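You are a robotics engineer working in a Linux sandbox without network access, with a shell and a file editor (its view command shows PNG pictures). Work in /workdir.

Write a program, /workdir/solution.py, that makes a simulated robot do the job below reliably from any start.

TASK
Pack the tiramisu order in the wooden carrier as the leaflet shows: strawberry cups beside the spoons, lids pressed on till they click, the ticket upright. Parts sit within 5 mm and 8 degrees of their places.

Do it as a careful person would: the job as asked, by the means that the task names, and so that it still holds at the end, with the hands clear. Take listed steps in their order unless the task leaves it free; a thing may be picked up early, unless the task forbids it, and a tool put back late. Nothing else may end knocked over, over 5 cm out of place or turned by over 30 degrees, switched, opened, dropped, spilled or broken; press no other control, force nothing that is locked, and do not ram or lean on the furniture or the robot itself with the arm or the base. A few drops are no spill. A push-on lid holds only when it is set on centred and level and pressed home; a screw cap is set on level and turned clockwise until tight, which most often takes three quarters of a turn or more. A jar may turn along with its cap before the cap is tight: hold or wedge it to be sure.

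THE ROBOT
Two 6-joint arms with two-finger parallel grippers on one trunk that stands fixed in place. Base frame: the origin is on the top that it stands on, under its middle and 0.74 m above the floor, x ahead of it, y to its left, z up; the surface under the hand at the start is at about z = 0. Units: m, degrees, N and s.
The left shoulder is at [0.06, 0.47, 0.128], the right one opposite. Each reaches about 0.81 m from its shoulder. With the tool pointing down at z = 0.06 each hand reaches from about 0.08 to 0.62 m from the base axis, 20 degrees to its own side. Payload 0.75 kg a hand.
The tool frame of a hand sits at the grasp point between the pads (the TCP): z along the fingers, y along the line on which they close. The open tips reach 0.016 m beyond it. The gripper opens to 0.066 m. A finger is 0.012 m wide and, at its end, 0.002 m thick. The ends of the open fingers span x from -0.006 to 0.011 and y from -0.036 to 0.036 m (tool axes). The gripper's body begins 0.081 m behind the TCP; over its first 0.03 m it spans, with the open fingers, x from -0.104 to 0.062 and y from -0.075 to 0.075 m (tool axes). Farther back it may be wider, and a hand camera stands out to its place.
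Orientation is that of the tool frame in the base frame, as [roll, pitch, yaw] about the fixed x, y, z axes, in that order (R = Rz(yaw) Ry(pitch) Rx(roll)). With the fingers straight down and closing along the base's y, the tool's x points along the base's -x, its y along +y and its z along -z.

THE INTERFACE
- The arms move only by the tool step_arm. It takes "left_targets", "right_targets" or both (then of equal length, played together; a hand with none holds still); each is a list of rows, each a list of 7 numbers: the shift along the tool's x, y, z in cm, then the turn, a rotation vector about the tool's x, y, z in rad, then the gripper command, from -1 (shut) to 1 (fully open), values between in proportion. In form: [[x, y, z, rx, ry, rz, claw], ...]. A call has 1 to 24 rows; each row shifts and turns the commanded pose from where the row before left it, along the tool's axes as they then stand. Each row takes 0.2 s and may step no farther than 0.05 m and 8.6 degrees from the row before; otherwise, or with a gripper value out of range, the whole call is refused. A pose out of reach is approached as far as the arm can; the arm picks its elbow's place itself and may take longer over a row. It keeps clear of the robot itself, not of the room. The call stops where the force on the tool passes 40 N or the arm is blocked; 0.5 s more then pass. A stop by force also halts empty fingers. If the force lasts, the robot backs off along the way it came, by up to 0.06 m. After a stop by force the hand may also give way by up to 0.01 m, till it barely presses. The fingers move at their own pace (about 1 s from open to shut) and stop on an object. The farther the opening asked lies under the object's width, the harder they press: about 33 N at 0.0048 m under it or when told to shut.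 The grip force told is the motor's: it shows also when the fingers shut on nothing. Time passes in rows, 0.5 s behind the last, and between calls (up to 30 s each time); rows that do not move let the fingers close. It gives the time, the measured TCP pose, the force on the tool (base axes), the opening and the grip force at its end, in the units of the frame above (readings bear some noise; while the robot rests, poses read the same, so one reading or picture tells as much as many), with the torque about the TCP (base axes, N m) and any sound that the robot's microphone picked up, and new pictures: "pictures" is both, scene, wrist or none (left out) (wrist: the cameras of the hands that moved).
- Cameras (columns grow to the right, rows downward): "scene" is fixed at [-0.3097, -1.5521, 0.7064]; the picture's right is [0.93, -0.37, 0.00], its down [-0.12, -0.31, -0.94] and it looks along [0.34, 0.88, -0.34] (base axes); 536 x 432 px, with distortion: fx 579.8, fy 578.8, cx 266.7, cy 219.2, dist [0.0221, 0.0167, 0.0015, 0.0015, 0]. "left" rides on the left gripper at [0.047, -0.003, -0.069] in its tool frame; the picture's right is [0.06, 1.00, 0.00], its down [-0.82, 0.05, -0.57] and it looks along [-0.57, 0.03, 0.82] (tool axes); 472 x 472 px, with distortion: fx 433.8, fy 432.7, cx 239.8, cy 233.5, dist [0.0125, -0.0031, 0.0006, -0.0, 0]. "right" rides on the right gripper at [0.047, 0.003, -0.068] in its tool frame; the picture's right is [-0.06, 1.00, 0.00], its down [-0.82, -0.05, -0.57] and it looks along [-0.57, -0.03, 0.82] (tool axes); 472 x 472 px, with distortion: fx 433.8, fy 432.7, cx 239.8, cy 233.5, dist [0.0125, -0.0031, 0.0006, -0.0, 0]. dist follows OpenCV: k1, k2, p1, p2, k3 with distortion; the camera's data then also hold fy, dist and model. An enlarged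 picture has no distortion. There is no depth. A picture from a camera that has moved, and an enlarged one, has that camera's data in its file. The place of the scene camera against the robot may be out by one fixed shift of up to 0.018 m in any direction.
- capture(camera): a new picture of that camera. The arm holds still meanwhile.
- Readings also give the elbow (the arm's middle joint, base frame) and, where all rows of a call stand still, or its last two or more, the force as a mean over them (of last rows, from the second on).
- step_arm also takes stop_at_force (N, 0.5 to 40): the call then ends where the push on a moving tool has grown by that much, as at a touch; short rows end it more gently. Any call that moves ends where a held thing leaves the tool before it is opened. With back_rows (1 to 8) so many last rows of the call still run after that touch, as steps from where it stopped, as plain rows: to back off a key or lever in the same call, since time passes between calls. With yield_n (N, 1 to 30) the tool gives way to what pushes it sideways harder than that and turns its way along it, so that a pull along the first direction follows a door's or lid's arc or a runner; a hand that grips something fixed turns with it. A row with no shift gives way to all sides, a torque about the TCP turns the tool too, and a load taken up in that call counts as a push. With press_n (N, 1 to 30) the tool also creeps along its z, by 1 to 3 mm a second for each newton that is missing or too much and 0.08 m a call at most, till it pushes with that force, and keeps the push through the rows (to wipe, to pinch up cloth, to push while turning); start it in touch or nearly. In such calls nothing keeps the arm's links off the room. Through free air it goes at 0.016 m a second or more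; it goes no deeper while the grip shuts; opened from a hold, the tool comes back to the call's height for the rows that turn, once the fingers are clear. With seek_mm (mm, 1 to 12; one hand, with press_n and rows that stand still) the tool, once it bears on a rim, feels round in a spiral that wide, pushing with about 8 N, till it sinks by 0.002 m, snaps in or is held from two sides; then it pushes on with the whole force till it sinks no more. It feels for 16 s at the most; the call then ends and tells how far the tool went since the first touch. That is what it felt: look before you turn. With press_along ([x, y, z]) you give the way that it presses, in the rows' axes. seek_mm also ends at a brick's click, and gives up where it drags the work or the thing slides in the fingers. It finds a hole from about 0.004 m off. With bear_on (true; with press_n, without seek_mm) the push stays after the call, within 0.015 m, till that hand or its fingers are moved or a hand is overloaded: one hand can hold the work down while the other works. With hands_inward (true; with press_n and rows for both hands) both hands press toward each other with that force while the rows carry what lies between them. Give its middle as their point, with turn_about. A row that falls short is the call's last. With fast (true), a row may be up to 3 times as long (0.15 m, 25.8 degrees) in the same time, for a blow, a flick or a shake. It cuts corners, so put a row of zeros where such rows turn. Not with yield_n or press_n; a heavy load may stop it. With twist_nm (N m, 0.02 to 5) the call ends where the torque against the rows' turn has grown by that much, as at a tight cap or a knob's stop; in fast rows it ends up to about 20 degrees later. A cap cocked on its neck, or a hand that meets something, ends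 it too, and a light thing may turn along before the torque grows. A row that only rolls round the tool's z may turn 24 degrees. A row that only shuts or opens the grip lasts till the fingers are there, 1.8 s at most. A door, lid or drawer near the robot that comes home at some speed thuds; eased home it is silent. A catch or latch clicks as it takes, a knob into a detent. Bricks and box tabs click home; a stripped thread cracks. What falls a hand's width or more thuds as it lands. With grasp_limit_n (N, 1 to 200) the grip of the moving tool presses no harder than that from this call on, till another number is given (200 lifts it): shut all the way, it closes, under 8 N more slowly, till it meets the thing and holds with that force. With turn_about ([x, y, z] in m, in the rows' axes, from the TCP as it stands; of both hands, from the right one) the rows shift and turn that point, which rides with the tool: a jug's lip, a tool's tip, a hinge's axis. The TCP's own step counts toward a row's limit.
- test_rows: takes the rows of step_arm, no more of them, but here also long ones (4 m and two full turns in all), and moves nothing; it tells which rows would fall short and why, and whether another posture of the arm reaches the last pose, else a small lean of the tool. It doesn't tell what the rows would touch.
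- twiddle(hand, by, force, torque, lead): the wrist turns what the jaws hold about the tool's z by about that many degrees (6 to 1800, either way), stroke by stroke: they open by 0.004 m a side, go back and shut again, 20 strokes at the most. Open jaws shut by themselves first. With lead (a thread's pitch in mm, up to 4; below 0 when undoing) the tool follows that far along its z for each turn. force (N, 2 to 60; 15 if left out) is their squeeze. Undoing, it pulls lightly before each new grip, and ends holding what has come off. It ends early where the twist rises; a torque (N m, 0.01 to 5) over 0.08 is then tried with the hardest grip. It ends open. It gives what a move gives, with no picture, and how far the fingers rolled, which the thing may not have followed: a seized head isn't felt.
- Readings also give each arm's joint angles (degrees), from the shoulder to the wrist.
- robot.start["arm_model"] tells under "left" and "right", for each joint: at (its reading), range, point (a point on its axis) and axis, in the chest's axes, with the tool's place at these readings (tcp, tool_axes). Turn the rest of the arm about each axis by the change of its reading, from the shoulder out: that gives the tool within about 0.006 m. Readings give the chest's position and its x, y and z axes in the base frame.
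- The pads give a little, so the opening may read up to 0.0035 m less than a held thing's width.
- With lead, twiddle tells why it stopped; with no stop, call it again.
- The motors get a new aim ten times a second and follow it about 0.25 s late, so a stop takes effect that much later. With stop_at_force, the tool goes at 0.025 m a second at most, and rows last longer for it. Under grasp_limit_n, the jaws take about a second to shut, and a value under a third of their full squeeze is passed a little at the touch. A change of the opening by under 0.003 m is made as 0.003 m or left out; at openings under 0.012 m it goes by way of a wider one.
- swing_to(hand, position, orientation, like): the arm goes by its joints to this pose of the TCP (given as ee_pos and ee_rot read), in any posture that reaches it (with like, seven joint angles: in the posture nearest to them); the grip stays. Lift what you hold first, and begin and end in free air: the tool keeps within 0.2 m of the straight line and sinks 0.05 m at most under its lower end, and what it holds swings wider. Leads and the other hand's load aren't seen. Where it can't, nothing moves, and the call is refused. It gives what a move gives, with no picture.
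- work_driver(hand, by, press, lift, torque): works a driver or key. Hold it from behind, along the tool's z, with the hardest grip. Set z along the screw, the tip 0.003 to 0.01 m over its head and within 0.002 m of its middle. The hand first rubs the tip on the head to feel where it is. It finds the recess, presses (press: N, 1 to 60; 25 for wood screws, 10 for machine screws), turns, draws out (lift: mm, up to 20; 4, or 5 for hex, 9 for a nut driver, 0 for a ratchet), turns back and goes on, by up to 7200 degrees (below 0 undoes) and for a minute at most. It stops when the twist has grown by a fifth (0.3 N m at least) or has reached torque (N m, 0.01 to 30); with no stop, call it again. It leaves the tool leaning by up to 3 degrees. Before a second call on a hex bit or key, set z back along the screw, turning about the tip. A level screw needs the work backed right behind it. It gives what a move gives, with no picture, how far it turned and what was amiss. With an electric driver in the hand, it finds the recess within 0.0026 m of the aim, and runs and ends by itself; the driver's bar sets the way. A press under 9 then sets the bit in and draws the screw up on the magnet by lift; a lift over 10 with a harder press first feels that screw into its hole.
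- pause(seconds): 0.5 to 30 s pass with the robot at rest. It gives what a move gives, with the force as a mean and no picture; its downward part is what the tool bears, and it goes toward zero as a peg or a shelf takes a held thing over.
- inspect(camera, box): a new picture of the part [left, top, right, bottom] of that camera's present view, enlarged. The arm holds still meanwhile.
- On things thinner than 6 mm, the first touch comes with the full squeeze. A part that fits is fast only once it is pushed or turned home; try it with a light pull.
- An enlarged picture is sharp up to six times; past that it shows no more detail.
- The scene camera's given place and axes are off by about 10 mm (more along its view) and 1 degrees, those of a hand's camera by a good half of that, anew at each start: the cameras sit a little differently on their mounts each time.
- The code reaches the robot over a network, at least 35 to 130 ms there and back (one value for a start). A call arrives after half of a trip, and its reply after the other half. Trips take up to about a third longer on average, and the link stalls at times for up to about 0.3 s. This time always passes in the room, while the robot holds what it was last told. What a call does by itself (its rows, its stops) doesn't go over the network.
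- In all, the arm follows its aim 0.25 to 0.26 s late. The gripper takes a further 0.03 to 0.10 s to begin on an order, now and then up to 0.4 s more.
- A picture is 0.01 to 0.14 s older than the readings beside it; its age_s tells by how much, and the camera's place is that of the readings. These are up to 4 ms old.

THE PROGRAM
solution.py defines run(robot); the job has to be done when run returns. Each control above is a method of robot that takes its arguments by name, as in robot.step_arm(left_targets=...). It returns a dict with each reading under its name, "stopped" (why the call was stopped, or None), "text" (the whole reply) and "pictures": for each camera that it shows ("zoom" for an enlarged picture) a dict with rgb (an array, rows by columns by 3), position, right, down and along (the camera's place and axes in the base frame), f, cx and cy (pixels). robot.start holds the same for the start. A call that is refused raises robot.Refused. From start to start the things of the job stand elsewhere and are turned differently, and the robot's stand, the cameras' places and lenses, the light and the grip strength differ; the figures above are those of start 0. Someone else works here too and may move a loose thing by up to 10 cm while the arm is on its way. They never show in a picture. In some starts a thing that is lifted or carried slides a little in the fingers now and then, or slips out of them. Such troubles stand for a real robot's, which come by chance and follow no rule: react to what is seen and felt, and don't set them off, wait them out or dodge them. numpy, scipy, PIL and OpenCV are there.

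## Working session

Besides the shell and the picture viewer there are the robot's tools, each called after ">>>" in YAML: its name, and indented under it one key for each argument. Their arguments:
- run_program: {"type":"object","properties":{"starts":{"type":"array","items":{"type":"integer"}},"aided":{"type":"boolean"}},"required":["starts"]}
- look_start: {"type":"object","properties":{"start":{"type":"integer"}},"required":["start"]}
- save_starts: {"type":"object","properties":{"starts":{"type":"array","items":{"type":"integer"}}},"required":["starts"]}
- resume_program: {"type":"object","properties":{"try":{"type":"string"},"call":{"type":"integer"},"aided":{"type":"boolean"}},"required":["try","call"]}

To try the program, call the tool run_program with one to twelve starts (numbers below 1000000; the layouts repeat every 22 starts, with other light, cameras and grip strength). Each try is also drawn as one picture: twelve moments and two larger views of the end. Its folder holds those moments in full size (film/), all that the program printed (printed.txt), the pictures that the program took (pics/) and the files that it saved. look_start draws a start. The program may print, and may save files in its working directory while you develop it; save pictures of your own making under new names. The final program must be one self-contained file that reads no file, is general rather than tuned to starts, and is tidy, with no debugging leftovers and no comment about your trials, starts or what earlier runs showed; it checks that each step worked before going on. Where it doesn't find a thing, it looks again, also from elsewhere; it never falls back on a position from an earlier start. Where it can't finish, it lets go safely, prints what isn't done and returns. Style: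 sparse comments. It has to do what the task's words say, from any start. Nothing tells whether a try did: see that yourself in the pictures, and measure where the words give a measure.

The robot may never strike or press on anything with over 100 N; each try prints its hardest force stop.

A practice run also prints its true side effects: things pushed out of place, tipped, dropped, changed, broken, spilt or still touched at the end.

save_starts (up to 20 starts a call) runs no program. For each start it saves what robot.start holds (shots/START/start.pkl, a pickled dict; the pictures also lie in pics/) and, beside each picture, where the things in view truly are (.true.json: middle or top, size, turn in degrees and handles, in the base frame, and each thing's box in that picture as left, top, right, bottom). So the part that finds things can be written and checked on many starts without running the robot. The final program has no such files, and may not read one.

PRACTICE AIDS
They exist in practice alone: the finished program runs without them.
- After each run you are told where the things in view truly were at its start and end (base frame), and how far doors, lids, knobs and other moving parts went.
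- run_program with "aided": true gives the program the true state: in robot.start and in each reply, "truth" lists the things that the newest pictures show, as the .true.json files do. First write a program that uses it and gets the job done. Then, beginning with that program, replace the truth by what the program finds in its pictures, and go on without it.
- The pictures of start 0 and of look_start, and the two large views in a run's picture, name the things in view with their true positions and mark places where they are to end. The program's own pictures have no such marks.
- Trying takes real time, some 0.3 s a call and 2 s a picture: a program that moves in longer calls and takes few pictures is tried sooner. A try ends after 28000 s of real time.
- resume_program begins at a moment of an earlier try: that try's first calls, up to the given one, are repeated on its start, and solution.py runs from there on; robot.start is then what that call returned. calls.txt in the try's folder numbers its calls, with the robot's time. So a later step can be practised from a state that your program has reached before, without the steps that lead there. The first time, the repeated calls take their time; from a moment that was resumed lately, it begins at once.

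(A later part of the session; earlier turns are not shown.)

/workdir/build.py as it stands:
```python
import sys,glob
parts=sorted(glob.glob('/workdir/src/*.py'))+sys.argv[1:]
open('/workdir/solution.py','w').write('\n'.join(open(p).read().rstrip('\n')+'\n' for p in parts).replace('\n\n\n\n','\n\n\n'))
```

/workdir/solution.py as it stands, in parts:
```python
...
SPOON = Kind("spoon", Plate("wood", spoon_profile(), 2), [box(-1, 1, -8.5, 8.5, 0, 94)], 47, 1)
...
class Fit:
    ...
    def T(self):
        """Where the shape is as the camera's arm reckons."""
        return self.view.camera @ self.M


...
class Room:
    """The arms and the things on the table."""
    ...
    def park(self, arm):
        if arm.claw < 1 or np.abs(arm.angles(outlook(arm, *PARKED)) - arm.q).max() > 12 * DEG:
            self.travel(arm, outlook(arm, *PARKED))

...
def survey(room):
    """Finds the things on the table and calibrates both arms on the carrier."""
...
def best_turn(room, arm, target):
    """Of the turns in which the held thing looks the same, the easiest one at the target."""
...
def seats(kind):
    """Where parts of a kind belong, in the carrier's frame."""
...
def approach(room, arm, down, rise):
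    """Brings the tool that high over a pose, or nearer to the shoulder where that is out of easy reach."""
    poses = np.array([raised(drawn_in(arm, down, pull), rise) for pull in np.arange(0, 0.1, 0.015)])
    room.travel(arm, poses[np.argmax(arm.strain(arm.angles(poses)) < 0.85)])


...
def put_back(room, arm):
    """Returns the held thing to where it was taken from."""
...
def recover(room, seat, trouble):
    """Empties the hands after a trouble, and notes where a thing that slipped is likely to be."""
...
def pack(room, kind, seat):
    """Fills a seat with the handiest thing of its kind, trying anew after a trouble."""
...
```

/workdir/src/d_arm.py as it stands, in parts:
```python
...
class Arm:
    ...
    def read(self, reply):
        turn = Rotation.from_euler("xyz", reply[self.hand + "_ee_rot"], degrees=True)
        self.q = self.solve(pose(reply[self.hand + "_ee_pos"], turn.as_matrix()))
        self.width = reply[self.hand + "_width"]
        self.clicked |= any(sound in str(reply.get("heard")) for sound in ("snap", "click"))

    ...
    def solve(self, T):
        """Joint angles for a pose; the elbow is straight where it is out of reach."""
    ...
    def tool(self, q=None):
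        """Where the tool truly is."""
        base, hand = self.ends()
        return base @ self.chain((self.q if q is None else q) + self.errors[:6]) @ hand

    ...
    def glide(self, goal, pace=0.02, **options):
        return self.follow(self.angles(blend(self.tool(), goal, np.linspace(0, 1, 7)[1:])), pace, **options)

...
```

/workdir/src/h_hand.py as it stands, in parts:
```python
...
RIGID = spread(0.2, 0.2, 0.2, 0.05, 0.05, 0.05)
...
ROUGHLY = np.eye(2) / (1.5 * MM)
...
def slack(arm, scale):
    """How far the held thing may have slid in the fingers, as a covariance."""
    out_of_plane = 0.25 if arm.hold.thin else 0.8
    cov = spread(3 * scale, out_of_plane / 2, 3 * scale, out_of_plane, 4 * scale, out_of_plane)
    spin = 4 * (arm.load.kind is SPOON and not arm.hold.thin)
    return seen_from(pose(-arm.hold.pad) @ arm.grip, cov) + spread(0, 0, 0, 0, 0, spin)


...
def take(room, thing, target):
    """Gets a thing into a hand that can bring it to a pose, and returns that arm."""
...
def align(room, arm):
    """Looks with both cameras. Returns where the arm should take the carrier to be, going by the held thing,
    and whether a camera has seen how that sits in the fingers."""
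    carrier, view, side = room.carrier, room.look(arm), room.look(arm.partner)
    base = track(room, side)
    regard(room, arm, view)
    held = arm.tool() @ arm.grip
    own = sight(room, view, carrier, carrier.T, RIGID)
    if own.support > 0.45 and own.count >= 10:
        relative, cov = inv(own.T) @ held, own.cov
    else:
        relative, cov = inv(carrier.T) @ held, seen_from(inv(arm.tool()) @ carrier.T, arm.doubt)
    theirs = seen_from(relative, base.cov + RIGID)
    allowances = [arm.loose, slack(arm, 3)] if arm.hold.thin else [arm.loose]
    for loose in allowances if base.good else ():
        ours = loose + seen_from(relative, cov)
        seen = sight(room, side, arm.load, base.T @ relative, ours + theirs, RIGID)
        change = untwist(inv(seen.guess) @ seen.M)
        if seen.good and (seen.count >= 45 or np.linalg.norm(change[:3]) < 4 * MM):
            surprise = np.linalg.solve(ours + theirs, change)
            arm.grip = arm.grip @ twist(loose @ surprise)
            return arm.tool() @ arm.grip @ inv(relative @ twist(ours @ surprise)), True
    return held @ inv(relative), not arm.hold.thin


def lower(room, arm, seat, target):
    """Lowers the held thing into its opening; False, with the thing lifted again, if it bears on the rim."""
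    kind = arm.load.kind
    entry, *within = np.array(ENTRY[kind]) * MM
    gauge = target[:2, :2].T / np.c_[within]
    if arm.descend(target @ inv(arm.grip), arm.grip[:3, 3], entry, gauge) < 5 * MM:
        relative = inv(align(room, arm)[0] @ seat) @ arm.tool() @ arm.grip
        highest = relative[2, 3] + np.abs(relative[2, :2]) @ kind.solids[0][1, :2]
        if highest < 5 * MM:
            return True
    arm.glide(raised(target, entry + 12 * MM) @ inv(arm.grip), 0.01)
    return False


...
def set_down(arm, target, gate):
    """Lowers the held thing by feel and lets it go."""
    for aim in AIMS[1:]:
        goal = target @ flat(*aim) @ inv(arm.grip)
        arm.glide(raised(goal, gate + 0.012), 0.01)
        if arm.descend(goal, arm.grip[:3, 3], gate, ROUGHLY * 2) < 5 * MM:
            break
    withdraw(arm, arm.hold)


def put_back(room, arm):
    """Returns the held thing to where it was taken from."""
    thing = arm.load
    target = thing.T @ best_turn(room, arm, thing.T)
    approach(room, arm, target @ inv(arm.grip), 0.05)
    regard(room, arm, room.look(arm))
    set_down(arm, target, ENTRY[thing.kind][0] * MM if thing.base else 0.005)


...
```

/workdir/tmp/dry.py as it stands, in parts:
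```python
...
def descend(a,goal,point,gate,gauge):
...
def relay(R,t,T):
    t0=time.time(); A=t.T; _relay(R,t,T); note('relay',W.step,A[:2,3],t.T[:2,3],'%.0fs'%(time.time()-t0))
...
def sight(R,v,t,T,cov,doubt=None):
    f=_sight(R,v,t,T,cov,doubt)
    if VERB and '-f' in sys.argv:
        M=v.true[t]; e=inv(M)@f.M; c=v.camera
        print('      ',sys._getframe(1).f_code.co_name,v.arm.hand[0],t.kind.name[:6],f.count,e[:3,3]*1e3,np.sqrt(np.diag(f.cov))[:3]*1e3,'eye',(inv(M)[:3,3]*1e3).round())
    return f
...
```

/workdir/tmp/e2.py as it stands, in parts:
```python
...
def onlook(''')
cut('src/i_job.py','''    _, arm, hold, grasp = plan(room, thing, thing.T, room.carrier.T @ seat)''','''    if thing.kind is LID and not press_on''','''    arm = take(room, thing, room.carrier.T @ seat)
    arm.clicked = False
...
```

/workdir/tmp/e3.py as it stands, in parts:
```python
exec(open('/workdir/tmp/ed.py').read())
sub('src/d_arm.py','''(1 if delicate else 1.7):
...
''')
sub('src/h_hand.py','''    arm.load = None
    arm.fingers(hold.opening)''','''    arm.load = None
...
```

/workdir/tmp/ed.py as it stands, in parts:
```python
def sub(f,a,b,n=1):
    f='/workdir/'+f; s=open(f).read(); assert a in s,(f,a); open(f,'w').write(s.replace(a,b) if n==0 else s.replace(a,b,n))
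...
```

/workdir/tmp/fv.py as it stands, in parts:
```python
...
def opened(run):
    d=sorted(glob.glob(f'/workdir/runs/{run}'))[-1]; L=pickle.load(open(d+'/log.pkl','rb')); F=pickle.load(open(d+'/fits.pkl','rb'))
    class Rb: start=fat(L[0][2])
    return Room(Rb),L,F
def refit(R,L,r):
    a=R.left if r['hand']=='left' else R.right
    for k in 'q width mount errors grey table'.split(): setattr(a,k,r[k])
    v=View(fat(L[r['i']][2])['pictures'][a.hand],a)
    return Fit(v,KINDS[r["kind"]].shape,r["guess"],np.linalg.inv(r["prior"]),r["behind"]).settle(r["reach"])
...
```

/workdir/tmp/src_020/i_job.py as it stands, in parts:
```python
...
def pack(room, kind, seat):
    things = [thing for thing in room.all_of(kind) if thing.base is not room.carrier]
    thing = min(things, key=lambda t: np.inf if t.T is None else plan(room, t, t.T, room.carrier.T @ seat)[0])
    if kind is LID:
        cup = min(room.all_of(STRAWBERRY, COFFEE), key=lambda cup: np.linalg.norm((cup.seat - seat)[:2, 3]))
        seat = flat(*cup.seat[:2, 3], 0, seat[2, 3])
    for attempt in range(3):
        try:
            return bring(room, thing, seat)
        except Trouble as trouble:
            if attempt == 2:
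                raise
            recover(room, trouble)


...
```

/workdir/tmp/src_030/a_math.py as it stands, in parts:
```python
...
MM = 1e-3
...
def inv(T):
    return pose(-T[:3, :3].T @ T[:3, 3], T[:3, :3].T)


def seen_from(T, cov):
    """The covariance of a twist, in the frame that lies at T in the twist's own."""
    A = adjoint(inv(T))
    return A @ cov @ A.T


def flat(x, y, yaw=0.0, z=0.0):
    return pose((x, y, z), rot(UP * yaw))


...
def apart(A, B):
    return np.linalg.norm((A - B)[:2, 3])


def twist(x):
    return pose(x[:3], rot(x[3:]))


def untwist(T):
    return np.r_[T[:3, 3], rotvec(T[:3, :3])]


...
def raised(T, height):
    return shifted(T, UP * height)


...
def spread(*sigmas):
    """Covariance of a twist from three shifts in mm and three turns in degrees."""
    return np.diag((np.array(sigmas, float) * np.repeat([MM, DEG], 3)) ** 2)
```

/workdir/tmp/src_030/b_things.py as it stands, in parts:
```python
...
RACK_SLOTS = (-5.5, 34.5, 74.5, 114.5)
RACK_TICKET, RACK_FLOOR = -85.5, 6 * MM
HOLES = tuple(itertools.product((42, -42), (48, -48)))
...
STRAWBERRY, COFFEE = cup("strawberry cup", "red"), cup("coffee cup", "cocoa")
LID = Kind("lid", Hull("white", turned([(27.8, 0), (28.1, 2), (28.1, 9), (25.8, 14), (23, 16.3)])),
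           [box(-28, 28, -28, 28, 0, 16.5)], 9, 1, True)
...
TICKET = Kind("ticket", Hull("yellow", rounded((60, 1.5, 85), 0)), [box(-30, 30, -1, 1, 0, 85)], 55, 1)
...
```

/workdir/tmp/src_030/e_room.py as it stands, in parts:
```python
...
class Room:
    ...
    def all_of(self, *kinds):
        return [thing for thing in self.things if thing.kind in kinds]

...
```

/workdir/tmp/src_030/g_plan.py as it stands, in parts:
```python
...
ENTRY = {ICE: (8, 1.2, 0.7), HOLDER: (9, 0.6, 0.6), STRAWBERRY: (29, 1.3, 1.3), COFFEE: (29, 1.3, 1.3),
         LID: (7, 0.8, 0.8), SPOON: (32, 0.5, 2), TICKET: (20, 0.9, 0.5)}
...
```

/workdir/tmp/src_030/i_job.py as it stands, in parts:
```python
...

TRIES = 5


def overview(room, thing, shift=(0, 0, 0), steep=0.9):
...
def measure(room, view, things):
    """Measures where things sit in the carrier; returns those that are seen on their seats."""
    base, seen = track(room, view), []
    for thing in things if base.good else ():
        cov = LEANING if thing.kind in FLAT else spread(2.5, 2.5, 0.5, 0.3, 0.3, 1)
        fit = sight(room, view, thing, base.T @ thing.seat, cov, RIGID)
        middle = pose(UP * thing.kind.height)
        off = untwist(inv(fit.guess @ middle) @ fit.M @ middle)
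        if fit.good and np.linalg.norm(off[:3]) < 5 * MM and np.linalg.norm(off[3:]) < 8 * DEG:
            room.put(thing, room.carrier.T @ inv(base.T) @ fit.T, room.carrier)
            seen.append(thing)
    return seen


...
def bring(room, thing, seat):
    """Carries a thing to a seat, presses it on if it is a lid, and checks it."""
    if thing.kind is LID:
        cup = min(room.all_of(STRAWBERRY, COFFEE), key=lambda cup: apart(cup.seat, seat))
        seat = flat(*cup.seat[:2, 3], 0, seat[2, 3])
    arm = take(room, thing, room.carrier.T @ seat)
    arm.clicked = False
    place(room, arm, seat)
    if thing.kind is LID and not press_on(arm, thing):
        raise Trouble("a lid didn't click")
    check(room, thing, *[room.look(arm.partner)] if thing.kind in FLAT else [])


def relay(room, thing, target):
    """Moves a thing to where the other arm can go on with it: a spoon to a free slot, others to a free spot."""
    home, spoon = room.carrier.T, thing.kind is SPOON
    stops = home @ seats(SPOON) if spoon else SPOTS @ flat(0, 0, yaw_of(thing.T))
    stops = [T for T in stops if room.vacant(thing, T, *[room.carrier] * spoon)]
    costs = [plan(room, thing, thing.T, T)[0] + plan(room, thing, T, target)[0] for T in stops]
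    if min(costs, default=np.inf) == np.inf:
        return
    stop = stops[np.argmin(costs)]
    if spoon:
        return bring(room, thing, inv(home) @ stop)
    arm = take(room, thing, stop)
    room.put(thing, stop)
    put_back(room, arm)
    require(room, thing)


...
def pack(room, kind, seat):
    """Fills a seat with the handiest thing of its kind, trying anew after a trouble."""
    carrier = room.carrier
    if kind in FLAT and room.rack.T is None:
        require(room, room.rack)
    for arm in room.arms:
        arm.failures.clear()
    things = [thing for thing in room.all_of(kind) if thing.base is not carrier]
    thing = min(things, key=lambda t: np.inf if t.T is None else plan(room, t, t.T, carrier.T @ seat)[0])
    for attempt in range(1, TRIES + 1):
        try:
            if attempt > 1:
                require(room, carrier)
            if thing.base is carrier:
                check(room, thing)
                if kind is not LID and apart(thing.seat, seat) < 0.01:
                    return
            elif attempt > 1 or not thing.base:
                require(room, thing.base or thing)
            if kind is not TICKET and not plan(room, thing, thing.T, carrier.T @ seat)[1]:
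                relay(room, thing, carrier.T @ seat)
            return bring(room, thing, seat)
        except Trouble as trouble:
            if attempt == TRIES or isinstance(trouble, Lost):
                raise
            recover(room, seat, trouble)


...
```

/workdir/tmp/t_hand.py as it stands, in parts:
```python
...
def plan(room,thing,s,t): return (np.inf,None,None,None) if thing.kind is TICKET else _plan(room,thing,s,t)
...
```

View /workdir/tmp/m.png

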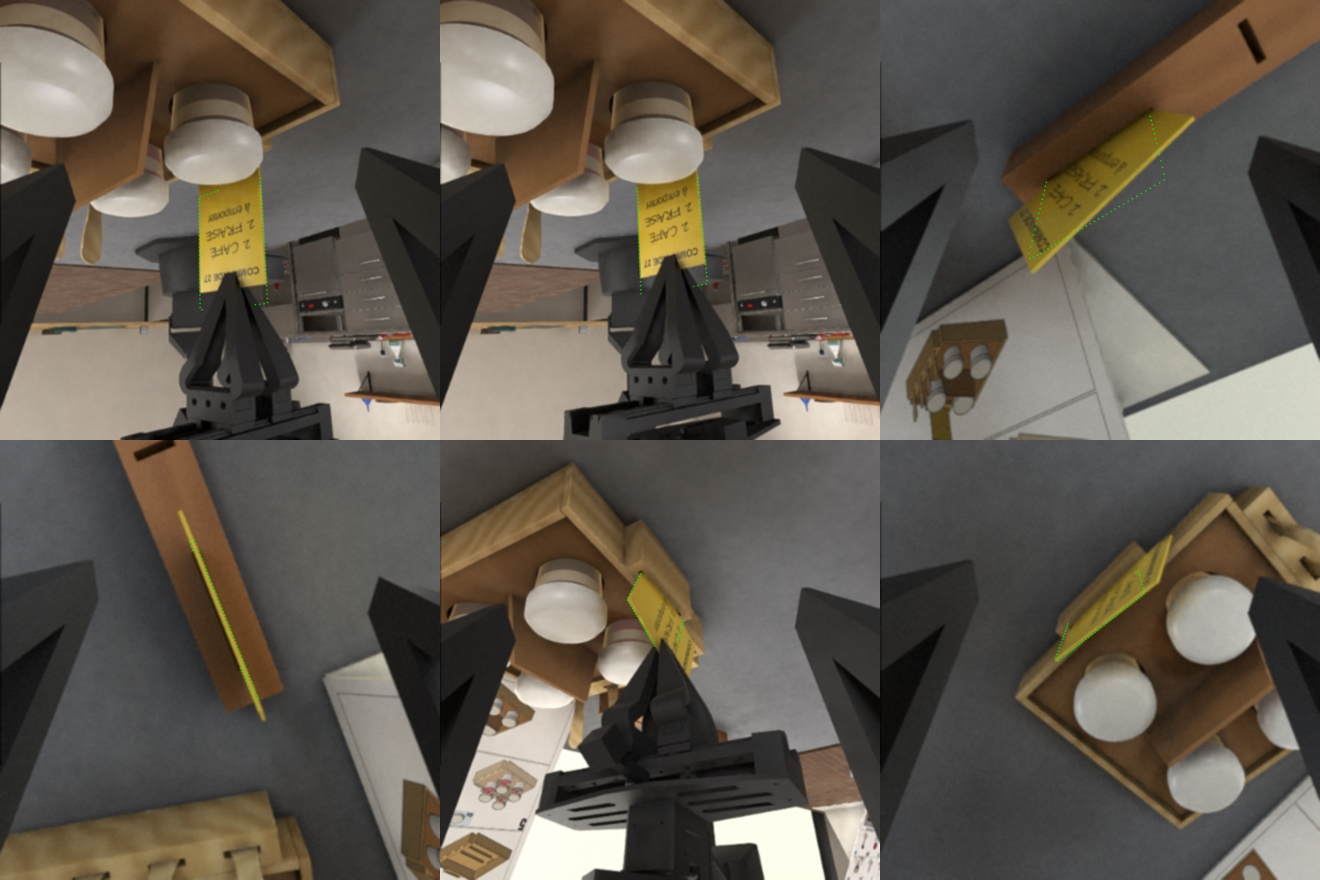

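```bash
cd /workdir && export OMP_NUM_THREADS=1 && cat > tmp/wide.py <<'E'
import sys
sys.argv=sys.argv
src=open('/workdir/tmp/fv.py').read().split("if __name__")[0]; exec(src)
# for every partner-camera fit of a held thin thing: support with narrow and wide allowance, true z error
for d in sorted(glob.glob('/workdir/runs/'+sys.argv[1])):
    try: R,L,F=opened(d.split('/')[-1])
    except Exception as e: continue
    out=open(d+'/out.txt').read().splitlines(); line={int(l.split('fit#')[1].split()[0]):l for l in out if 'fit#' in l}
    res=[]
    for n,r in enumerate(F):
        if r['kind'] in ('ticket','spoon') and n>0 and F[n-1]['kind']=='carrier' and F[n-1]['hand']!=r['hand'] and n in line:
            f=refit(R,L,r)
            r2=dict(r); cov=np.linalg.inv(r['prior'])+spread(8.5,0,8.5,0,0,0) if r['kind']=='ticket' else np.linalg.inv(r['prior'])+spread(0,8.5,8.5,0,0,0)
            r2['prior']=np.linalg.inv(cov); r2['reach']=int(min(70,2.5*0.009*434/np.linalg.norm(r['guess'][:3,3])))
            g=refit(R,L,r2); dz=untwist(inv(f.M)@g.M)[2]*1e3
            tz=line[n].split('tru [')[1].split(']')[0].split()[-1] if 'tru [' in line[n] else '?'
            if f.support<0.85 or abs(dz)>2: res.append('%s#%d %.2f/%d %.2f/%d dz%.0f tz%s'%(r['kind'][0],n,f.support,f.count,g.support,g.count,dz,tz))
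    print(d.split('/')[-1],' | '.join(res))
E
python3 tmp/wide.py '03[01]_*'
```

```text
030_start45 s#421 0.78/68 0.78/68 dz0 tz-0.0 | s#424 0.83/72 0.83/72 dz0 tz-0.5 | s#434 0.68/59 0.68/59 dz-0 tz0.0 | s#437 0.80/35 0.79/34 dz-0 tz0.2 | s#444 0.71/61 0.71/61 dz0 tz-0.1 | s#447 0.74/25 0.74/26 dz0 tz0.2 | t#467 0.85/44 0.85/44 dz0 tz0.3
030_start46 s#482 0.85/78 0.85/78 dz0 tz1.4 | s#488 0.84/41 0.80/39 dz-0 tz-0.1 | s#495 0.82/74 0.82/74 dz0 tz-0.1 | s#498 0.70/33 0.68/32 dz-1 tz-0.7 | s#508 0.72/36 0.73/36 dz-1 tz-0.3
030_start47 s#440 0.19/15 0.22/17 dz-0 tz0.7 | s#444 0.23/18 0.25/20 dz-1 tz1.1 | s#448 0.41/32 0.41/32 dz1 tz0.9 | s#457 0.79/34 0.79/34 dz0 tz0.7 | s#470 0.67/16 0.61/14 dz-0 tz0.8 | s#479 0.84/70 0.84/70 dz-0 tz0.4 | s#481 0.79/46 0.74/43 dz-0 tz0.4 | s#483 0.78/35 0.77/36 dz1 tz-0.9 | s#494 0.84/48 0.86/48 dz-0 tz0.6 | s#496 0.35/8 0.35/8 dz0 tz-0.0 | t#503 0.82/61 0.82/61 dz-0 tz0.9
030_start48 s#372 0.69/27 0.74/28 dz1 tz1.7
030_start49 s#376 0.83/40 0.89/41 dz-0 tz1.6
030_start50 
030_start51 
030_start52 s#412 0.84/77 0.84/77 dz0 tz1.5 | s#425 0.84/41 0.84/41 dz-0 tz-0.8 | t#435 0.78/31 0.78/31 dz0 tz-0.1
030_start53 s#397 0.71/59 0.71/59 dz-0 tz0.4 | s#400 0.76/26 0.85/28 dz3 tz1.2 | s#407 0.82/73 0.82/73 dz0 tz-0.1 | t#432 0.76/39 0.76/39 dz-0 tz-0.1
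030_start54 s#431 0.74/42 0.69/40 dz-2 tz0.9 | s#433 0.81/46 0.81/46 dz0 tz1.3 | s#435 0.52/22 0.00/0 dz2 tz0.3 | s#448 0.67/14 0.59/13 dz0 tz0.1 | s#457 0.79/60 0.79/60 dz-0 tz-0.2 | s#459 0.83/44 0.85/45 dz0 tz0.3 | s#461 0.67/14 0.77/17 dz2 tz0.2
030_start55 
030_start56 s#422 0.84/42 0.84/41 dz0 tz1.1 | s#454 0.82/33 0.81/34 dz0 tz0.9 | t#466 0.82/33 0.82/33 dz0 tz0.8
031_start56 
031_start57 s#406 0.84/71 0.84/70 dz2 tz0.4 | s#408 0.83/48 0.84/49 dz0 tz0.7 | s#410 0.65/26 0.54/21 dz0 tz1.1 | s#419 0.75/63 0.74/63 dz-1 tz-0.1 | s#421 0.79/44 0.82/46 dz0 tz0.9 | s#423 0.28/9 0.41/17 dz-0 tz-0.0 | s#432 0.85/71 0.86/72 dz-1 tz-0.1 | s#436 0.79/30 0.82/32 dz1 tz-0.8 | s#445 0.84/74 0.83/73 dz-0 tz0.7 | s#451 0.84/42 0.82/41 dz-0 tz0.7 | s#453 0.84/36 0.88/38 dz1 tz-0.3
031_start58 s#396 0.78/72 0.78/72 dz0 tz1.9
031_start59 t#445 0.74/53 0.97/61 dz-12 tz12.2 | t#448 0.79/48 1.00/54 dz-13 tz13.8 | t#451 0.78/47 1.00/55 dz-13 tz13.3 | t#455 0.72/56 0.90/65 dz-12 tz13.8 | t#458 0.81/58 0.94/61 dz-12 tz13.2 | t#461 0.82/56 0.93/57 dz-12 tz12.9 | t#465 0.72/56 0.94/79 dz-13 tz12.7 | t#470 0.73/56 0.96/79 dz-14 tz13.4 | t#475 0.67/52 0.94/77 dz-12 tz12.8 | t#488 0.07/5 0.13/10 dz4 tz-2.2 | t#493 0.10/8 0.08/6 dz4 tz-2.5 | t#498 0.17/13 0.11/8 dz3 tz-4.2 | t#502 0.12/9 0.18/13 dz2 tz-1.3 | t#506 0.20/8 0.17/7 dz1 tz-1.6
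031_start60 s#429 0.79/67 0.80/67 dz0 tz0.3 | s#432 0.65/28 0.60/26 dz-0 tz-0.3 | s#439 0.85/73 0.85/73 dz0 tz-0.5 | s#442 0.74/31 0.76/32 dz-0 tz-1.1 | s#449 0.76/65 0.76/65 dz0 tz-0.3 | s#459 0.80/70 0.80/70 dz0 tz-0.9 | s#464 0.81/34 0.83/35 dz-0 tz-0.7
031_start61 s#413 0.80/68 0.81/69 dz1 tz-0.4 | s#417 0.74/63 0.78/63 dz3 tz-1.1 | s#421 0.67/26 0.64/25 dz1 tz-0.4 | s#440 0.85/74 0.92/77 dz3 tz-0.4 | s#444 0.51/21 0.51/21 dz0 tz-0.4 | s#463 0.85/72 0.86/72 dz1 tz0.3 | s#467 0.62/24 0.62/24 dz0 tz0.4 | s#476 0.70/58 0.72/59 dz1 tz-0.4 | s#480 0.47/16 0.51/21 dz1 tz-0.5
031_start62 s#404 0.84/48 0.84/48 dz0 tz0.9 | s#419 0.74/40 0.78/42 dz-0 tz0.9 | s#428 0.79/72 0.80/74 dz-0 tz0.2 | s#432 0.72/34 0.71/35 dz2 tz-0.6
031_start63 s#457 0.57/25 0.57/25 dz1 tz0.2
031_start64 s#376 0.84/75 0.85/76 dz2 tz-0.4 | s#378 0.81/48 0.85/50 dz0 tz0.3 | s#391 0.75/41 0.76/42 dz0 tz0.8 | s#394 0.67/29 0.69/31 dz0 tz-0.9 | s#416 0.85/77 0.87/79 dz1 tz-0.5 | s#418 0.76/42 0.79/45 dz1 tz0.3 | s#420 0.73/33 0.71/32 dz0 tz-1.4 | s#432 0.43/33 0.39/30 dz0 tz0.6 | s#434 0.79/44 0.79/44 dz-0 tz-0.3 | s#436 0.45/17 0.00/0 dz7 tz-0.8 | t#448 0.84/36 0.81/35 dz-0 tz0.2
031_start65 s#410 0.78/35 0.82/37 dz1 tz1.2
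```

```bash
cd /workdir && echo "ticket check fits:"; for d in runs/02[6-9]_* runs/03*; do awk '/check ticket/{on=1} on && /fit#.*ticket/{printf "%s/%s ", $7, $8}' $d/out.txt 2>/dev/null; printf "| "; done; echo; echo "stall heights before lower False:"; cat runs/02[6-9]_*/out.txt runs/03*/out.txt | awk '/descend gate/{g=$5; l=$0} /lower -> False/{sub(/ \[.*/,"",l); n=split(l,a," "); split(a[n],b,"/"); printf "%s%s ", g, b[1]}' | tr ' ' '\n' | sort -t: -k1,1n -k2,2n | tr '\n' ' '; sed -n 120,257p src/f_survey.py
```

```text
ticket check fits:
| | | | | | | | | | | | | | | | | | | | | | | | | | | | | | | | | | | | | | | | | | | | 
stall heights before lower False:
7:0.1 7:0.7 7:1.2 7:1.4 7:2.4 7:2.8 7:2.8 7:2.9 7:3.8 7:5.6 7:5.7 7:6.0 9:4.2 9:4.9 9:8.3 20:12.4 20:12.7 20:13.0 20:13.0 20:13.4 20:13.4 20:17.7 20:19.5 20:20.0 20:20.1 20:20.2 20:20.3 20:20.4 20:20.5 20:20.5 20:20.6 20:20.6 20:20.6 20:20.7 20:28.7 20:32.8 20:33.0 32:25.4 32:27.4 32:29.0 32:31.4 32:31.7 32:31.7 32:31.8 32:31.8 32:31.8 32:32.1 32:32.1 32:32.2 32:32.2 32:32.2 32:32.2 32:32.3 32:32.3 32:32.3 32:32.4 32:32.5 32:32.5 32:32.5 32:32.5 32:32.6 32:32.6 32:32.6 32:32.7 32:33.1         return True
    area = TABLE if anywhere or before is None else before[:2, 3:] + [-0.13, 0.13]
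    for T in candidates(views, kind, area, 10 if kind.round else 4):
        if confirm(room, thing, views, [T @ flat(0, 0, k * np.pi / 2) for k in range(kind.turns)], ROUGH):
            if kind is RACK:
                orient_rack(room, views, before)
            return True
    return False


def calibrate(arms, fits):
    """Fits both arms' errors to sightings of one part that lies still on the table."""
    count = len(ERROR_SIZES)
    start = np.r_[fits[0].T[:2, 3], yaw_of(fits[0].T)]
    weights = []
    for fit in fits:
        cov = fit.cov + seen_from(fit.view.arm.mount @ fit.M, spread(0.4, 0.4, 0.4, 0.12, 0.12, 0.12))
        weights.append(np.linalg.inv(np.linalg.cholesky(cov)))

    def place(x):
        return flat(*(start + x[2 * count:] * [50 * MM, 50 * MM, 10 * DEG]))

    def misses(x):
        for arm, errors in zip(arms, x[:2 * count].reshape(2, count)):
            arm.errors = errors * ERROR_SIZES
        back = inv(place(x))
        return np.array([weight @ untwist(back @ fit.view.camera @ fit.M) for fit, weight in zip(fits, weights)])

    x = np.concatenate([arm.errors / ERROR_SIZES for arm in arms] + [np.zeros(3)])
    for tolerance in (1e6, 100, 25, 15):
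        miss = misses(x)
        trust = 1 / np.sqrt(1 + (miss ** 2).sum(1, keepdims=True) / tolerance)
        J = np.array([((misses(x + step) - miss) * trust).ravel() * 1e3 for step in np.eye(len(x)) * 1e-3]).T
        x = x - np.linalg.solve(J.T @ J + np.eye(len(x)), J.T @ (miss * trust).ravel() + x)
    misses(x)
    return place(x)


def find_mount(arm, views):
    """Finds the camera's place on the hand from the open fingers, which stay put in its pictures."""
    view = View({**views[0].picture, "rgb": np.mean([view.picture["rgb"] for view in views], axis=0)}, arm)
    view.free[2:-2, 3:-2] = True
    told = arm.mount
    cov = seen_from(inv(told), spread(6, 6, 6, 0.35, 0.35, 0.35))
    fits = [Fit(view, Fingers(view.width), inv(told @ pose(UP * depth * MM)), cov).settle(70)
            for depth in (0, -6, 6, -12, 12)]
    best = max(fits, key=lambda fit: fit.support)
    if best.support < 0.5:
        return
    arm.mount = inv(best.M)
    arm.grey = np.median([view.grey for view in views], axis=0)
    arm.table = np.median([view.table for view in views])
    for view in views:
        view.develop()


def scan(room, arm, outlooks=OUTLOOKS):
    room.park(arm.partner)
    views = []
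    for place in outlooks:
        room.travel(arm, outlook(arm, *place))
        views.append(room.look(arm))
    return views


def spot_carrier(room, view, doubt):
    """Fits the carrier in a view whose arm may be far off in its reckoning."""
    carrier = room.carrier
    fits = [sight(room, view, carrier, carrier.T, STILL, doubt)]
    if fits[0].support < 0.9:
        for T in candidates([view], CARRIER, carrier.T[:2, 3:] + [-0.13, 0.13], 1):
            quarters = np.round((yaw_of(carrier.T) - yaw_of(T)) / (np.pi / 2))
            fits.append(sight(room, view, carrier, T @ flat(0, 0, quarters * np.pi / 2), STILL, doubt))
        fits += [sight(room, view, carrier, fit.T, STILL, doubt) for fit in fits if fit.support > 0.3]
    return max(fits, key=lambda fit: fit.count * fit.support)


def calibrate_on_carrier(room, views, needed):
    """Calibrates the arms, on the clearest sightings first; False unless so many of each camera's then agree."""
    carrier = room.carrier
    for doubt, least in (UNTRIED, 0.8), (TRIED, 0.7), (CALIBRATED, 0.7):
        fits = [spot_carrier(room, view, doubt) for view in views if coverage(view, CARRIER, carrier.T) > 0.1]
        fits = [fit for fit in fits if fit.support > least and fit.count > 80]
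        if {fit.view.arm for fit in fits} != set(room.arms):
            return False
        carrier.T = calibrate(room.arms, fits)
    agreed = [fit.view.arm for fit in fits if np.linalg.norm((fit.T - carrier.T)[:3, 3]) < 5 * MM]
    return all(agreed.count(arm) >= needed for arm in room.arms)


def understand(room, views, doubt):
    """Finds all that the views show, given how far the arms' reckoning may be off."""
    for arm in room.arms:
        arm.doubt = doubt
    for T in candidates(views, LEAFLET, TABLE, 1):
        room.leaflet.T = T @ pose((-5 * MM, 0, 0), about(1, 27 * DEG))  # it leans back
    for thing in room.all_of(RACK, ICE, HOLDER, STRAWBERRY, COFFEE, LID):
        locate(room, thing, views)
    return room.leaflet.T is not None and room.rack.T is not None


def circle_carrier(room, arm, views):
    """Pictures of the carrier from postures unlike those of the views so far."""
    poses = room.vantages(arm, room.carrier.middle, (0.26, 0.32))
    seen, more = [view.q for view in views if view.arm is arm], []
    for _ in range(min(5, len(poses))):
        seen.append(arm.angles(poses[np.linalg.norm(arm.angles(poses)[:, None] - seen, axis=2).min(1).argmax()]))
        try:
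            room.travel(arm, arm.tool(seen[-1]))
        except Blocked:
            continue
        more.append(room.look(arm))
    room.park(arm)
    return more


def survey(room):
    """Finds the things on the table and calibrates both arms on the carrier."""
    views = []
    for outlooks in OUTLOOKS, OTHER_OUTLOOKS:
        for arm in room.arms:
            views += scan(room, arm, outlooks)
            if arm.grey is None:
                find_mount(arm, [view for view in views if view.arm is arm])
        calibrated = (all(arm.grey is not None for arm in room.arms) and locate(room, room.carrier, views)
                      and calibrate_on_carrier(room, views, 1))
        if calibrated and understand(room, views, TRIED):
            break
    if not calibrated:
        raise Trouble("the cameras don't find their fingers and the carrier")
    for _ in range(3):
        for arm in room.arms[::-1]:
            views += circle_carrier(room, arm, views)
        if calibrate_on_carrier(room, views, 4):
            understand(room, views, CALIBRATED)
            return
        locate(room, room.carrier, views[-5:])
    raise Trouble("the cameras don't agree on the carrier")
```

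```bash
cd /workdir && for d in runs/02[6-9]_* runs/03*; do [ -f $d/out.txt ] && awk '/check +ticket/{on=1} on && /fit#.*ticket/{printf "%s %s ", $7, $8}' $d/out.txt; printf "| "; done; echo; grep -h -B1 "lower -> False" runs/02[6-9]_*/out.txt runs/03*/out.txt | grep -E "gate (20|32).* (17\.7|25\.4|27\.4|29\.0)/[0-9.!]* \[" | cut -c1-250; grep -l -E "gate (20|32).* (17\.7|25\.4|27\.4|29\.0)/[0-9.!]* \[" runs/02[6-9]_*/out.txt runs/03*/out.txt
```

```text
| | 0.98/0.98 50 | 0.98/0.98 57 | 0.87/0.89 53 | 0.96/0.98 55 | 0.93/0.95 54 | 1.00/1.00 49 | 0.93/0.93 52 | | 0.98/0.98 63 | 0.95/0.95 61 | 0.98/1.00 64 | 1.00/1.00 53 | 0.96/0.98 55 | 0.98/0.98 56 | 1.00/1.00 59 | 0.92/0.92 49 | 0.94/0.94 61 | 0.97/0.97 59 | 0.98/0.98 63 | 1.00/1.00 62 | 0.91/0.91 59 | 0.86/0.86 49 | 0.93/0.95 57 | 0.92/0.94 59 | 0.95/0.95 62 | 0.98/0.98 60 | 0.96/0.98 55 | 1.00/1.00 56 | 0.83/0.83 53 | 0.96/0.96 55 | 1.00/1.00 58 | 0.94/0.94 50 | | 0.98/0.98 58 | 0.96/0.96 55 | 0.28/0.30 17 0.70/0.70 43 | 0.95/0.97 58 | 0.91/0.92 58 | 0.90/0.92 53 | 0.92/0.92 60 | 0.95/0.97 57 | 1.00/1.00 59 | 
 609   869    descend gate 32: 48.8/16.6 42.0/2.7 39.6/0.4 35.7/1.4 33.0/0.5 30.4/1.5 29.7/4.6 29.4/3.2 29.1/2.7 29.3/1.1!4 29.0/1.7!5 [ 0.3  0.2 -0.3]
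 629   888    descend gate 32: 42.0/5.5 38.7/1.6 38.0/1.6 37.1/1.1 37.5/0.5 42.4/2.4!3 32.7/1.6 32.1/1.2 29.7/0.2 29.0/0.4 29.1/0.7 29.4/1.4 28.8/2.9 28.6/2.7 28.4/0.5 28.3/0.7!3 28.0/1.6!4 27.4/3.6!5 [0.3 0.5 0.2]
 643   901    descend gate 32: 41.7/5.0 31.5/3.0 32.9/2.4 30.4/1.0 27.4/1.4 27.4/1.0 27.8/0.9 26.2/2.7 25.6/3.7 25.6/2.9 25.4/1.4!4 25.4/1.1!6 [ 0.1 -0.1  0.1]
 774  1042    descend gate 20: 30.3/1.2 25.5/1.6!-3 25.8/0.7 24.2/0.5 24.0/1.5 22.0/0.5 21.7/0.3 19.8/0.3 18.2/3.7 17.7/4.4!4 [0.6 0.3 0.2]
runs/027_start22/out.txt
runs/031_start65/out.txt
```

```bash
cd /workdir && cp -r src tmp/src_031 && cat tmp/t_hand.py && python3 - <<'E'
exec(open('tmp/ed.py').read())
sub('src/h_hand.py','''    allowances = [arm.loose, slack(arm, 3)] if arm.hold.thin else [arm.loose]
    for loose in allowances if base.good else ():
        ours = loose + seen_from(relative, cov)
        seen = sight(room, side, arm.load, base.T @ relative, ours + theirs, RIGID)
        change = untwist(inv(seen.guess) @ seen.M)
        if seen.good and (seen.count >= 45 or np.linalg.norm(change[:3]) < 4 * MM):
            surprise = np.linalg.solve(ours + theirs, change)
            arm.grip = arm.grip @ twist(loose @ surprise)
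            return arm.tool() @ arm.grip @ inv(relative @ twist(ours @ surprise)), True
    return held @ inv(relative), not arm.hold.thin
''','''    allowances = [arm.loose, slack(arm, 3)] if arm.hold.thin else [arm.loose]
    least, slid, off = 0, np.zeros(6), np.zeros(6)
    for loose in allowances if base.good else ():
        ours = loose + seen_from(relative, cov)
        seen = sight(room, side, arm.load, base.T @ relative, ours + theirs, RIGID)
        change = untwist(inv(seen.guess) @ seen.M)
        if seen.good and seen.support > least and (seen.count >= 45 or np.linalg.norm(change[:3]) < 4 * MM):
            surprise = np.linalg.solve(ours + theirs, change)
            least, slid, off = seen.support + 0.08, loose @ surprise, ours @ surprise
    arm.grip = arm.grip @ twist(slid)
    return arm.tool() @ arm.grip @ inv(relative @ twist(off)), least > 0 or not arm.hold.thin
''')
sub('src/h_hand.py','''    if arm.descend(target @ inv(arm.grip), arm.grip[:3, 3], entry, gauge) < 5 * MM:
        relative =''','''    if (arm.tool() @ arm.grip - target)[2, 3] < entry + 7 * MM:
        arm.glide(raised(target, entry + 12 * MM) @ inv(arm.grip), 0.01)
    if arm.descend(target @ inv(arm.grip), arm.grip[:3, 3], entry, gauge) < max(5 * MM, entry - 4 * MM):
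        relative =''')
sub('src/h_hand.py','''    set_down(arm, target, ENTRY[thing.kind][0] * MM if thing.base else 0.005)
''','''    gates = {None: 5 * MM, room.rack: RACK_TOP - RACK_FLOOR, room.carrier: ENTRY[thing.kind][0] * MM}
    set_down(arm, target, gates[thing.base])
''')
sub('src/h_hand.py','''        if arm.descend(goal, arm.grip[:3, 3], gate, ROUGHLY * 2) < 5 * MM:''','''        if arm.descend(goal, arm.grip[:3, 3], gate, ROUGHLY * 2) < max(5 * MM, gate - 8 * MM):''')
sub('src/b_things.py','RACK_TICKET, RACK_FLOOR = -85.5, 6 * MM','RACK_TICKET, RACK_FLOOR, RACK_TOP = -85.5, 6 * MM, 30 * MM')
sub('src/i_job.py','''        if fit.good and np.linalg.norm(off[:3]) < 5 * MM and''','''        whole = fit.good and (thing.kind is not TICKET or fit.support > 0.75)
        if whole and np.linalg.norm(off[:3]) < 5 * MM and''')
sub('src/i_job.py','''    if thing.kind is LID:
        cup = min(room.all_of(STRAWBERRY, COFFEE), key=lambda cup: apart(cup.seat, seat))
        seat = flat(*cup.seat[:2, 3], 0, seat[2, 3])
    arm = take(''','''    arm = take(''')
sub('src/i_job.py','''def relay(room, thing, target):
    """Moves a thing to where the other arm can go on with it: a spoon to a free slot, others to a free spot."""
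''','''def relay(room, thing, target, direct):
    """Moves a thing to where the other arm can go on with it, a spoon to a free slot and others to a free spot,
    if that costs clearly less than the direct way."""
''')
sub('src/i_job.py','''    if min(costs, default=np.inf) == np.inf:
''','''    if min(costs, default=np.inf) + 1 >= direct:
''')
sub('src/i_job.py','''            if kind is not TICKET and not plan(room, thing, thing.T, carrier.T @ seat)[1]:
                relay(room, thing, carrier.T @ seat)
''','''            if kind is LID:
                cup = min(room.all_of(STRAWBERRY, COFFEE), key=lambda cup: apart(cup.seat, seat))
                seat = flat(*cup.seat[:2, 3], 0, seat[2, 3])
            cost = plan(room, thing, thing.T, carrier.T @ seat)[0]
            if cost > AWKWARD and kind is not TICKET:
                relay(room, thing, carrier.T @ seat, cost)
''')
sub('src/i_job.py','TRIES = 5\n','TRIES = 5\nAWKWARD = 2.5\n')
E
python3 build.py tmp/logger.py && python3 tmp/undef.py; cat tmp/dry.py | head -60
```

```text
_plan=plan
def plan(room,thing,s,t): return (np.inf,None,None,None) if thing.kind is TICKET else _plan(room,thing,s,t)
def run(robot):
    room=Room(robot); survey(room)
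    pack(room,TICKET,seats(TICKET)[0])
    for kind in (LID,COFFEE):
        thing=room.all_of(kind)[0]; require(room,thing); relay(room,thing,room.carrier.T@seats(kind)[0])
    for arm in room.arms: room.park(arm)
undefined set()
used once ['__getattr__']
long [1927, 1931, 1945, 1949, 1950, 1952, 1961, 1971, 1976, 1980]
# dry.py [-v] layouts... : kinematic dry run; layouts >= 22 are jittered copies
exec(open('/workdir/tmp/dev.py').read())
import traceback
VERB='-v' in sys.argv
class W: pass
def gap2(a,b):
    pts=np.vstack([np.linspace(p,q,12) for s in a.kind.solids for p,q in itertools.combinations([np.r_[c,0.002] for c in itertools.product(*s.T[:2])],2)]) if not a.kind.round else circle(.028,.002,16)[0]
    return min(distance(s*[1,1,0]+[[0,0,-1],[0,0,1]],carry(inv(flat(*b.T[:2,3],yaw_of(b.T)))@a.T,pts),b.kind.round).min() for s in b.kind.solids)
def make(S):
    R=layout(S%22); rng=W.rng=np.random.default_rng(S); base=layout(1); off=R.rack.T[:3,3]-base.rack.T[:3,3]
    loose=[R.carrier]+R.things[3:13]; done=[R.rack,R.leaflet]+[t for t in loose if t.T is not None and S<22]
    for t,b in zip(loose,[base.carrier]+base.things[3:13]):
        if t in done: continue
        T0=t.T if t.T is not None else shifted(b.T,off)
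        for i in range(2000):
            yaw=yaw_of(T0)+rng.normal()*8*DEG if t is R.carrier and rng.random()<.6 else rng.uniform(-np.pi,np.pi)
            t.T=flat(*(T0[:2,3]+rng.uniform(-1,1,2)*(.02 if t is R.carrier else .035)*(1+i/30)),yaw)
            if all(min(gap2(t,o),gap2(o,t))>.012 for o in done) and all(np.linalg.norm(t.T[:2,3]-a.shoulder[:2])>(.142 if t.kind.round else .17) for a in R.arms) and np.hypot(*t.T[:2,3])>.11: break
        done.append(t)
    for thing,y in zip(R.all_of(TICKET)+R.all_of(SPOON),(RACK_TICKET,)+RACK_SLOTS): R.put(thing,R.rack.T@flat(0,y*MM,-np.pi/2,RACK_FLOOR),R.rack)
    W.T={t:t.T@(twist(np.r_[0,0,0,rng.choice([-1,1],2)*2*DEG*[1,t.kind is SPOON][::-1][0],0]) if t.kind in FLAT else np.eye(4)) for t in R.things}
    for t in R.things[2:]+[R.carrier]:
        if not t.base: R.put(t,t.T@flat(*rng.normal(size=2)*.7*MM,0.003*rng.normal()))
    for a in R.arms: a.true=rng.normal(size=6)*.045*DEG; a.doubt=spread(1.2,1.2,1.2,.3,.3,.3); a.held=None; a.grey=np.zeros(2)
    W.R=R; W.notes=[]; W.errs=[]; W.picks=[]; W.rows=0; W.gap=1
    return R
def note(*a):
    s=' '.join(map(str,a)); W.notes.append(s)
    if VERB: print('  *',s)
def true_tool(a,q=None): return a.tool((a.q if q is None else q)+a.true)
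def move(a,q):
    a.q=q
    if a.held: W.T[a.held]=true_tool(a)@a.tgrip
def follow(a,path,pace=0.04,**k):
    path=np.array(path); R=W.R; W.rows+=len(a.paced(np.vstack([a.q,path]),pace))
    if a.strain(path).max()>1.1: note('strain %.2f'%a.strain(path).max(),a.hand,W.step,sys._getframe(2).f_code.co_name)
    g=clearance(a,a.tool(path),hand_balls(a.width),R.obstacles(a,*[W.thing]),-1).min()
    if g<-0.001: note('gap %.0f'%(g*1e3),a.hand,W.step,sys._getframe(2).f_code.co_name)
    move(a,path[-1]+W.rng.normal(size=6)*.1*DEG); return {},True
Arm.follow=follow
TOL={ICE:(2,1.5),HOLDER:(1.6,1.6),STRAWBERRY:(3.5,3.5),COFFEE:(3.5,3.5),LID:(2,2),SPOON:(1.15,3),TICKET:(1.5,.95)}
def seat_of(t,T):
    S=[W.T[W.R.carrier]@s for s in seats(t.kind)]; return min(S,key=lambda s:apart(s,T))
def descend(a,goal,point,gate,gauge):
    up=raised(goal,gate); follow(a,a.angles(blend(a.tool(),up,[.5,1])),.005); move(a,a.angles(up))
    if a.held:
        t=a.held; T=W.T[t]; s=seat_of(t,T)
        if apart(s,T)<.02:
            e=(inv(s)@T)[:2,3]/MM; r=np.abs(e/TOL[t.kind]).max(); W.errs.append((t.kind.name[:3],r))
            if VERB: print('   entry',e)
            if r>1: return gate
    follow(a,a.angles(blend(up,goal,[.5,1])),.005); move(a,a.angles(goal)); return 0.
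Arm.descend=descend
def fingers(a,w,**k):
    a.claw=2*min(w/OPEN,1)-1; a.width=w
    if w==0 and W.hold and not a.held:
        if a.partner.held: note('handover miss',(inv(true_tool(a))@W.T[W.thing]@pose(W.hold.height*UP))[:3,3]*1e3)
        t=W.thing; a.held=t; a.width=W.hold.width; G=inv(true_tool(a))@W.T[t]; P=pose(W.hold.pad)
        G=P@twist(W.rng.normal(size=6)*[.7*MM,0,.7*MM,0,1*DEG,0])@inv(P)@G
        a.tgrip=shifted(G,[0,-carry(G,UP*W.hold.height)[1],0]); move(a,a.q)
```

```bash
cd /workdir && cat > tmp/t_back.py <<'E'
_take=take
def run(robot):
    global take
    room=Room(robot); survey(room)
    for thing,seat in list(zip(room.all_of(SPOON),seats(SPOON)))[:3]+[(room.all_of(TICKET)[0],seats(TICKET)[0])]:
        try:
            arm=take(room,thing,room.carrier.T@seat); T=room.carrier.T@seat; T=T@best_turn(room,arm,T)
            approach(room,arm,T@inv(arm.grip),0.07); put_back(room,arm)
        except Trouble as e: print('TROUBLE',e); recover(room,seat,e)
    def take(room,thing,target):
        arm=_take(room,thing,target); arm.grip=arm.grip@twist(np.r_[0,0,11*MM,0,0,0]); return arm
    for kind,seat in (SPOON,seats(SPOON)[0]),(SPOON,seats(SPOON)[1]),(TICKET,seats(TICKET)[0]): pack(room,kind,seat)
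    for arm in room.arms: room.park(arm)
E
python3 build.py tmp/t_back.py tmp/logger.py && tail -c 300 solution.py
```

```text
eException:
        print(_tb.format_exc(),flush=True); print(_tb.format_exc()[-300:],file=out)
    finally:
        _p('end, real %.0f s'%(_time.time()-t0)); _sys.stdout=out; _pk.dump(_S.log,open('log.pkl','wb')); _pk.dump(_S.fits,open('fits.pkl','wb')); _pk.dump(_S.states,open('states.pkl','wb'))
```

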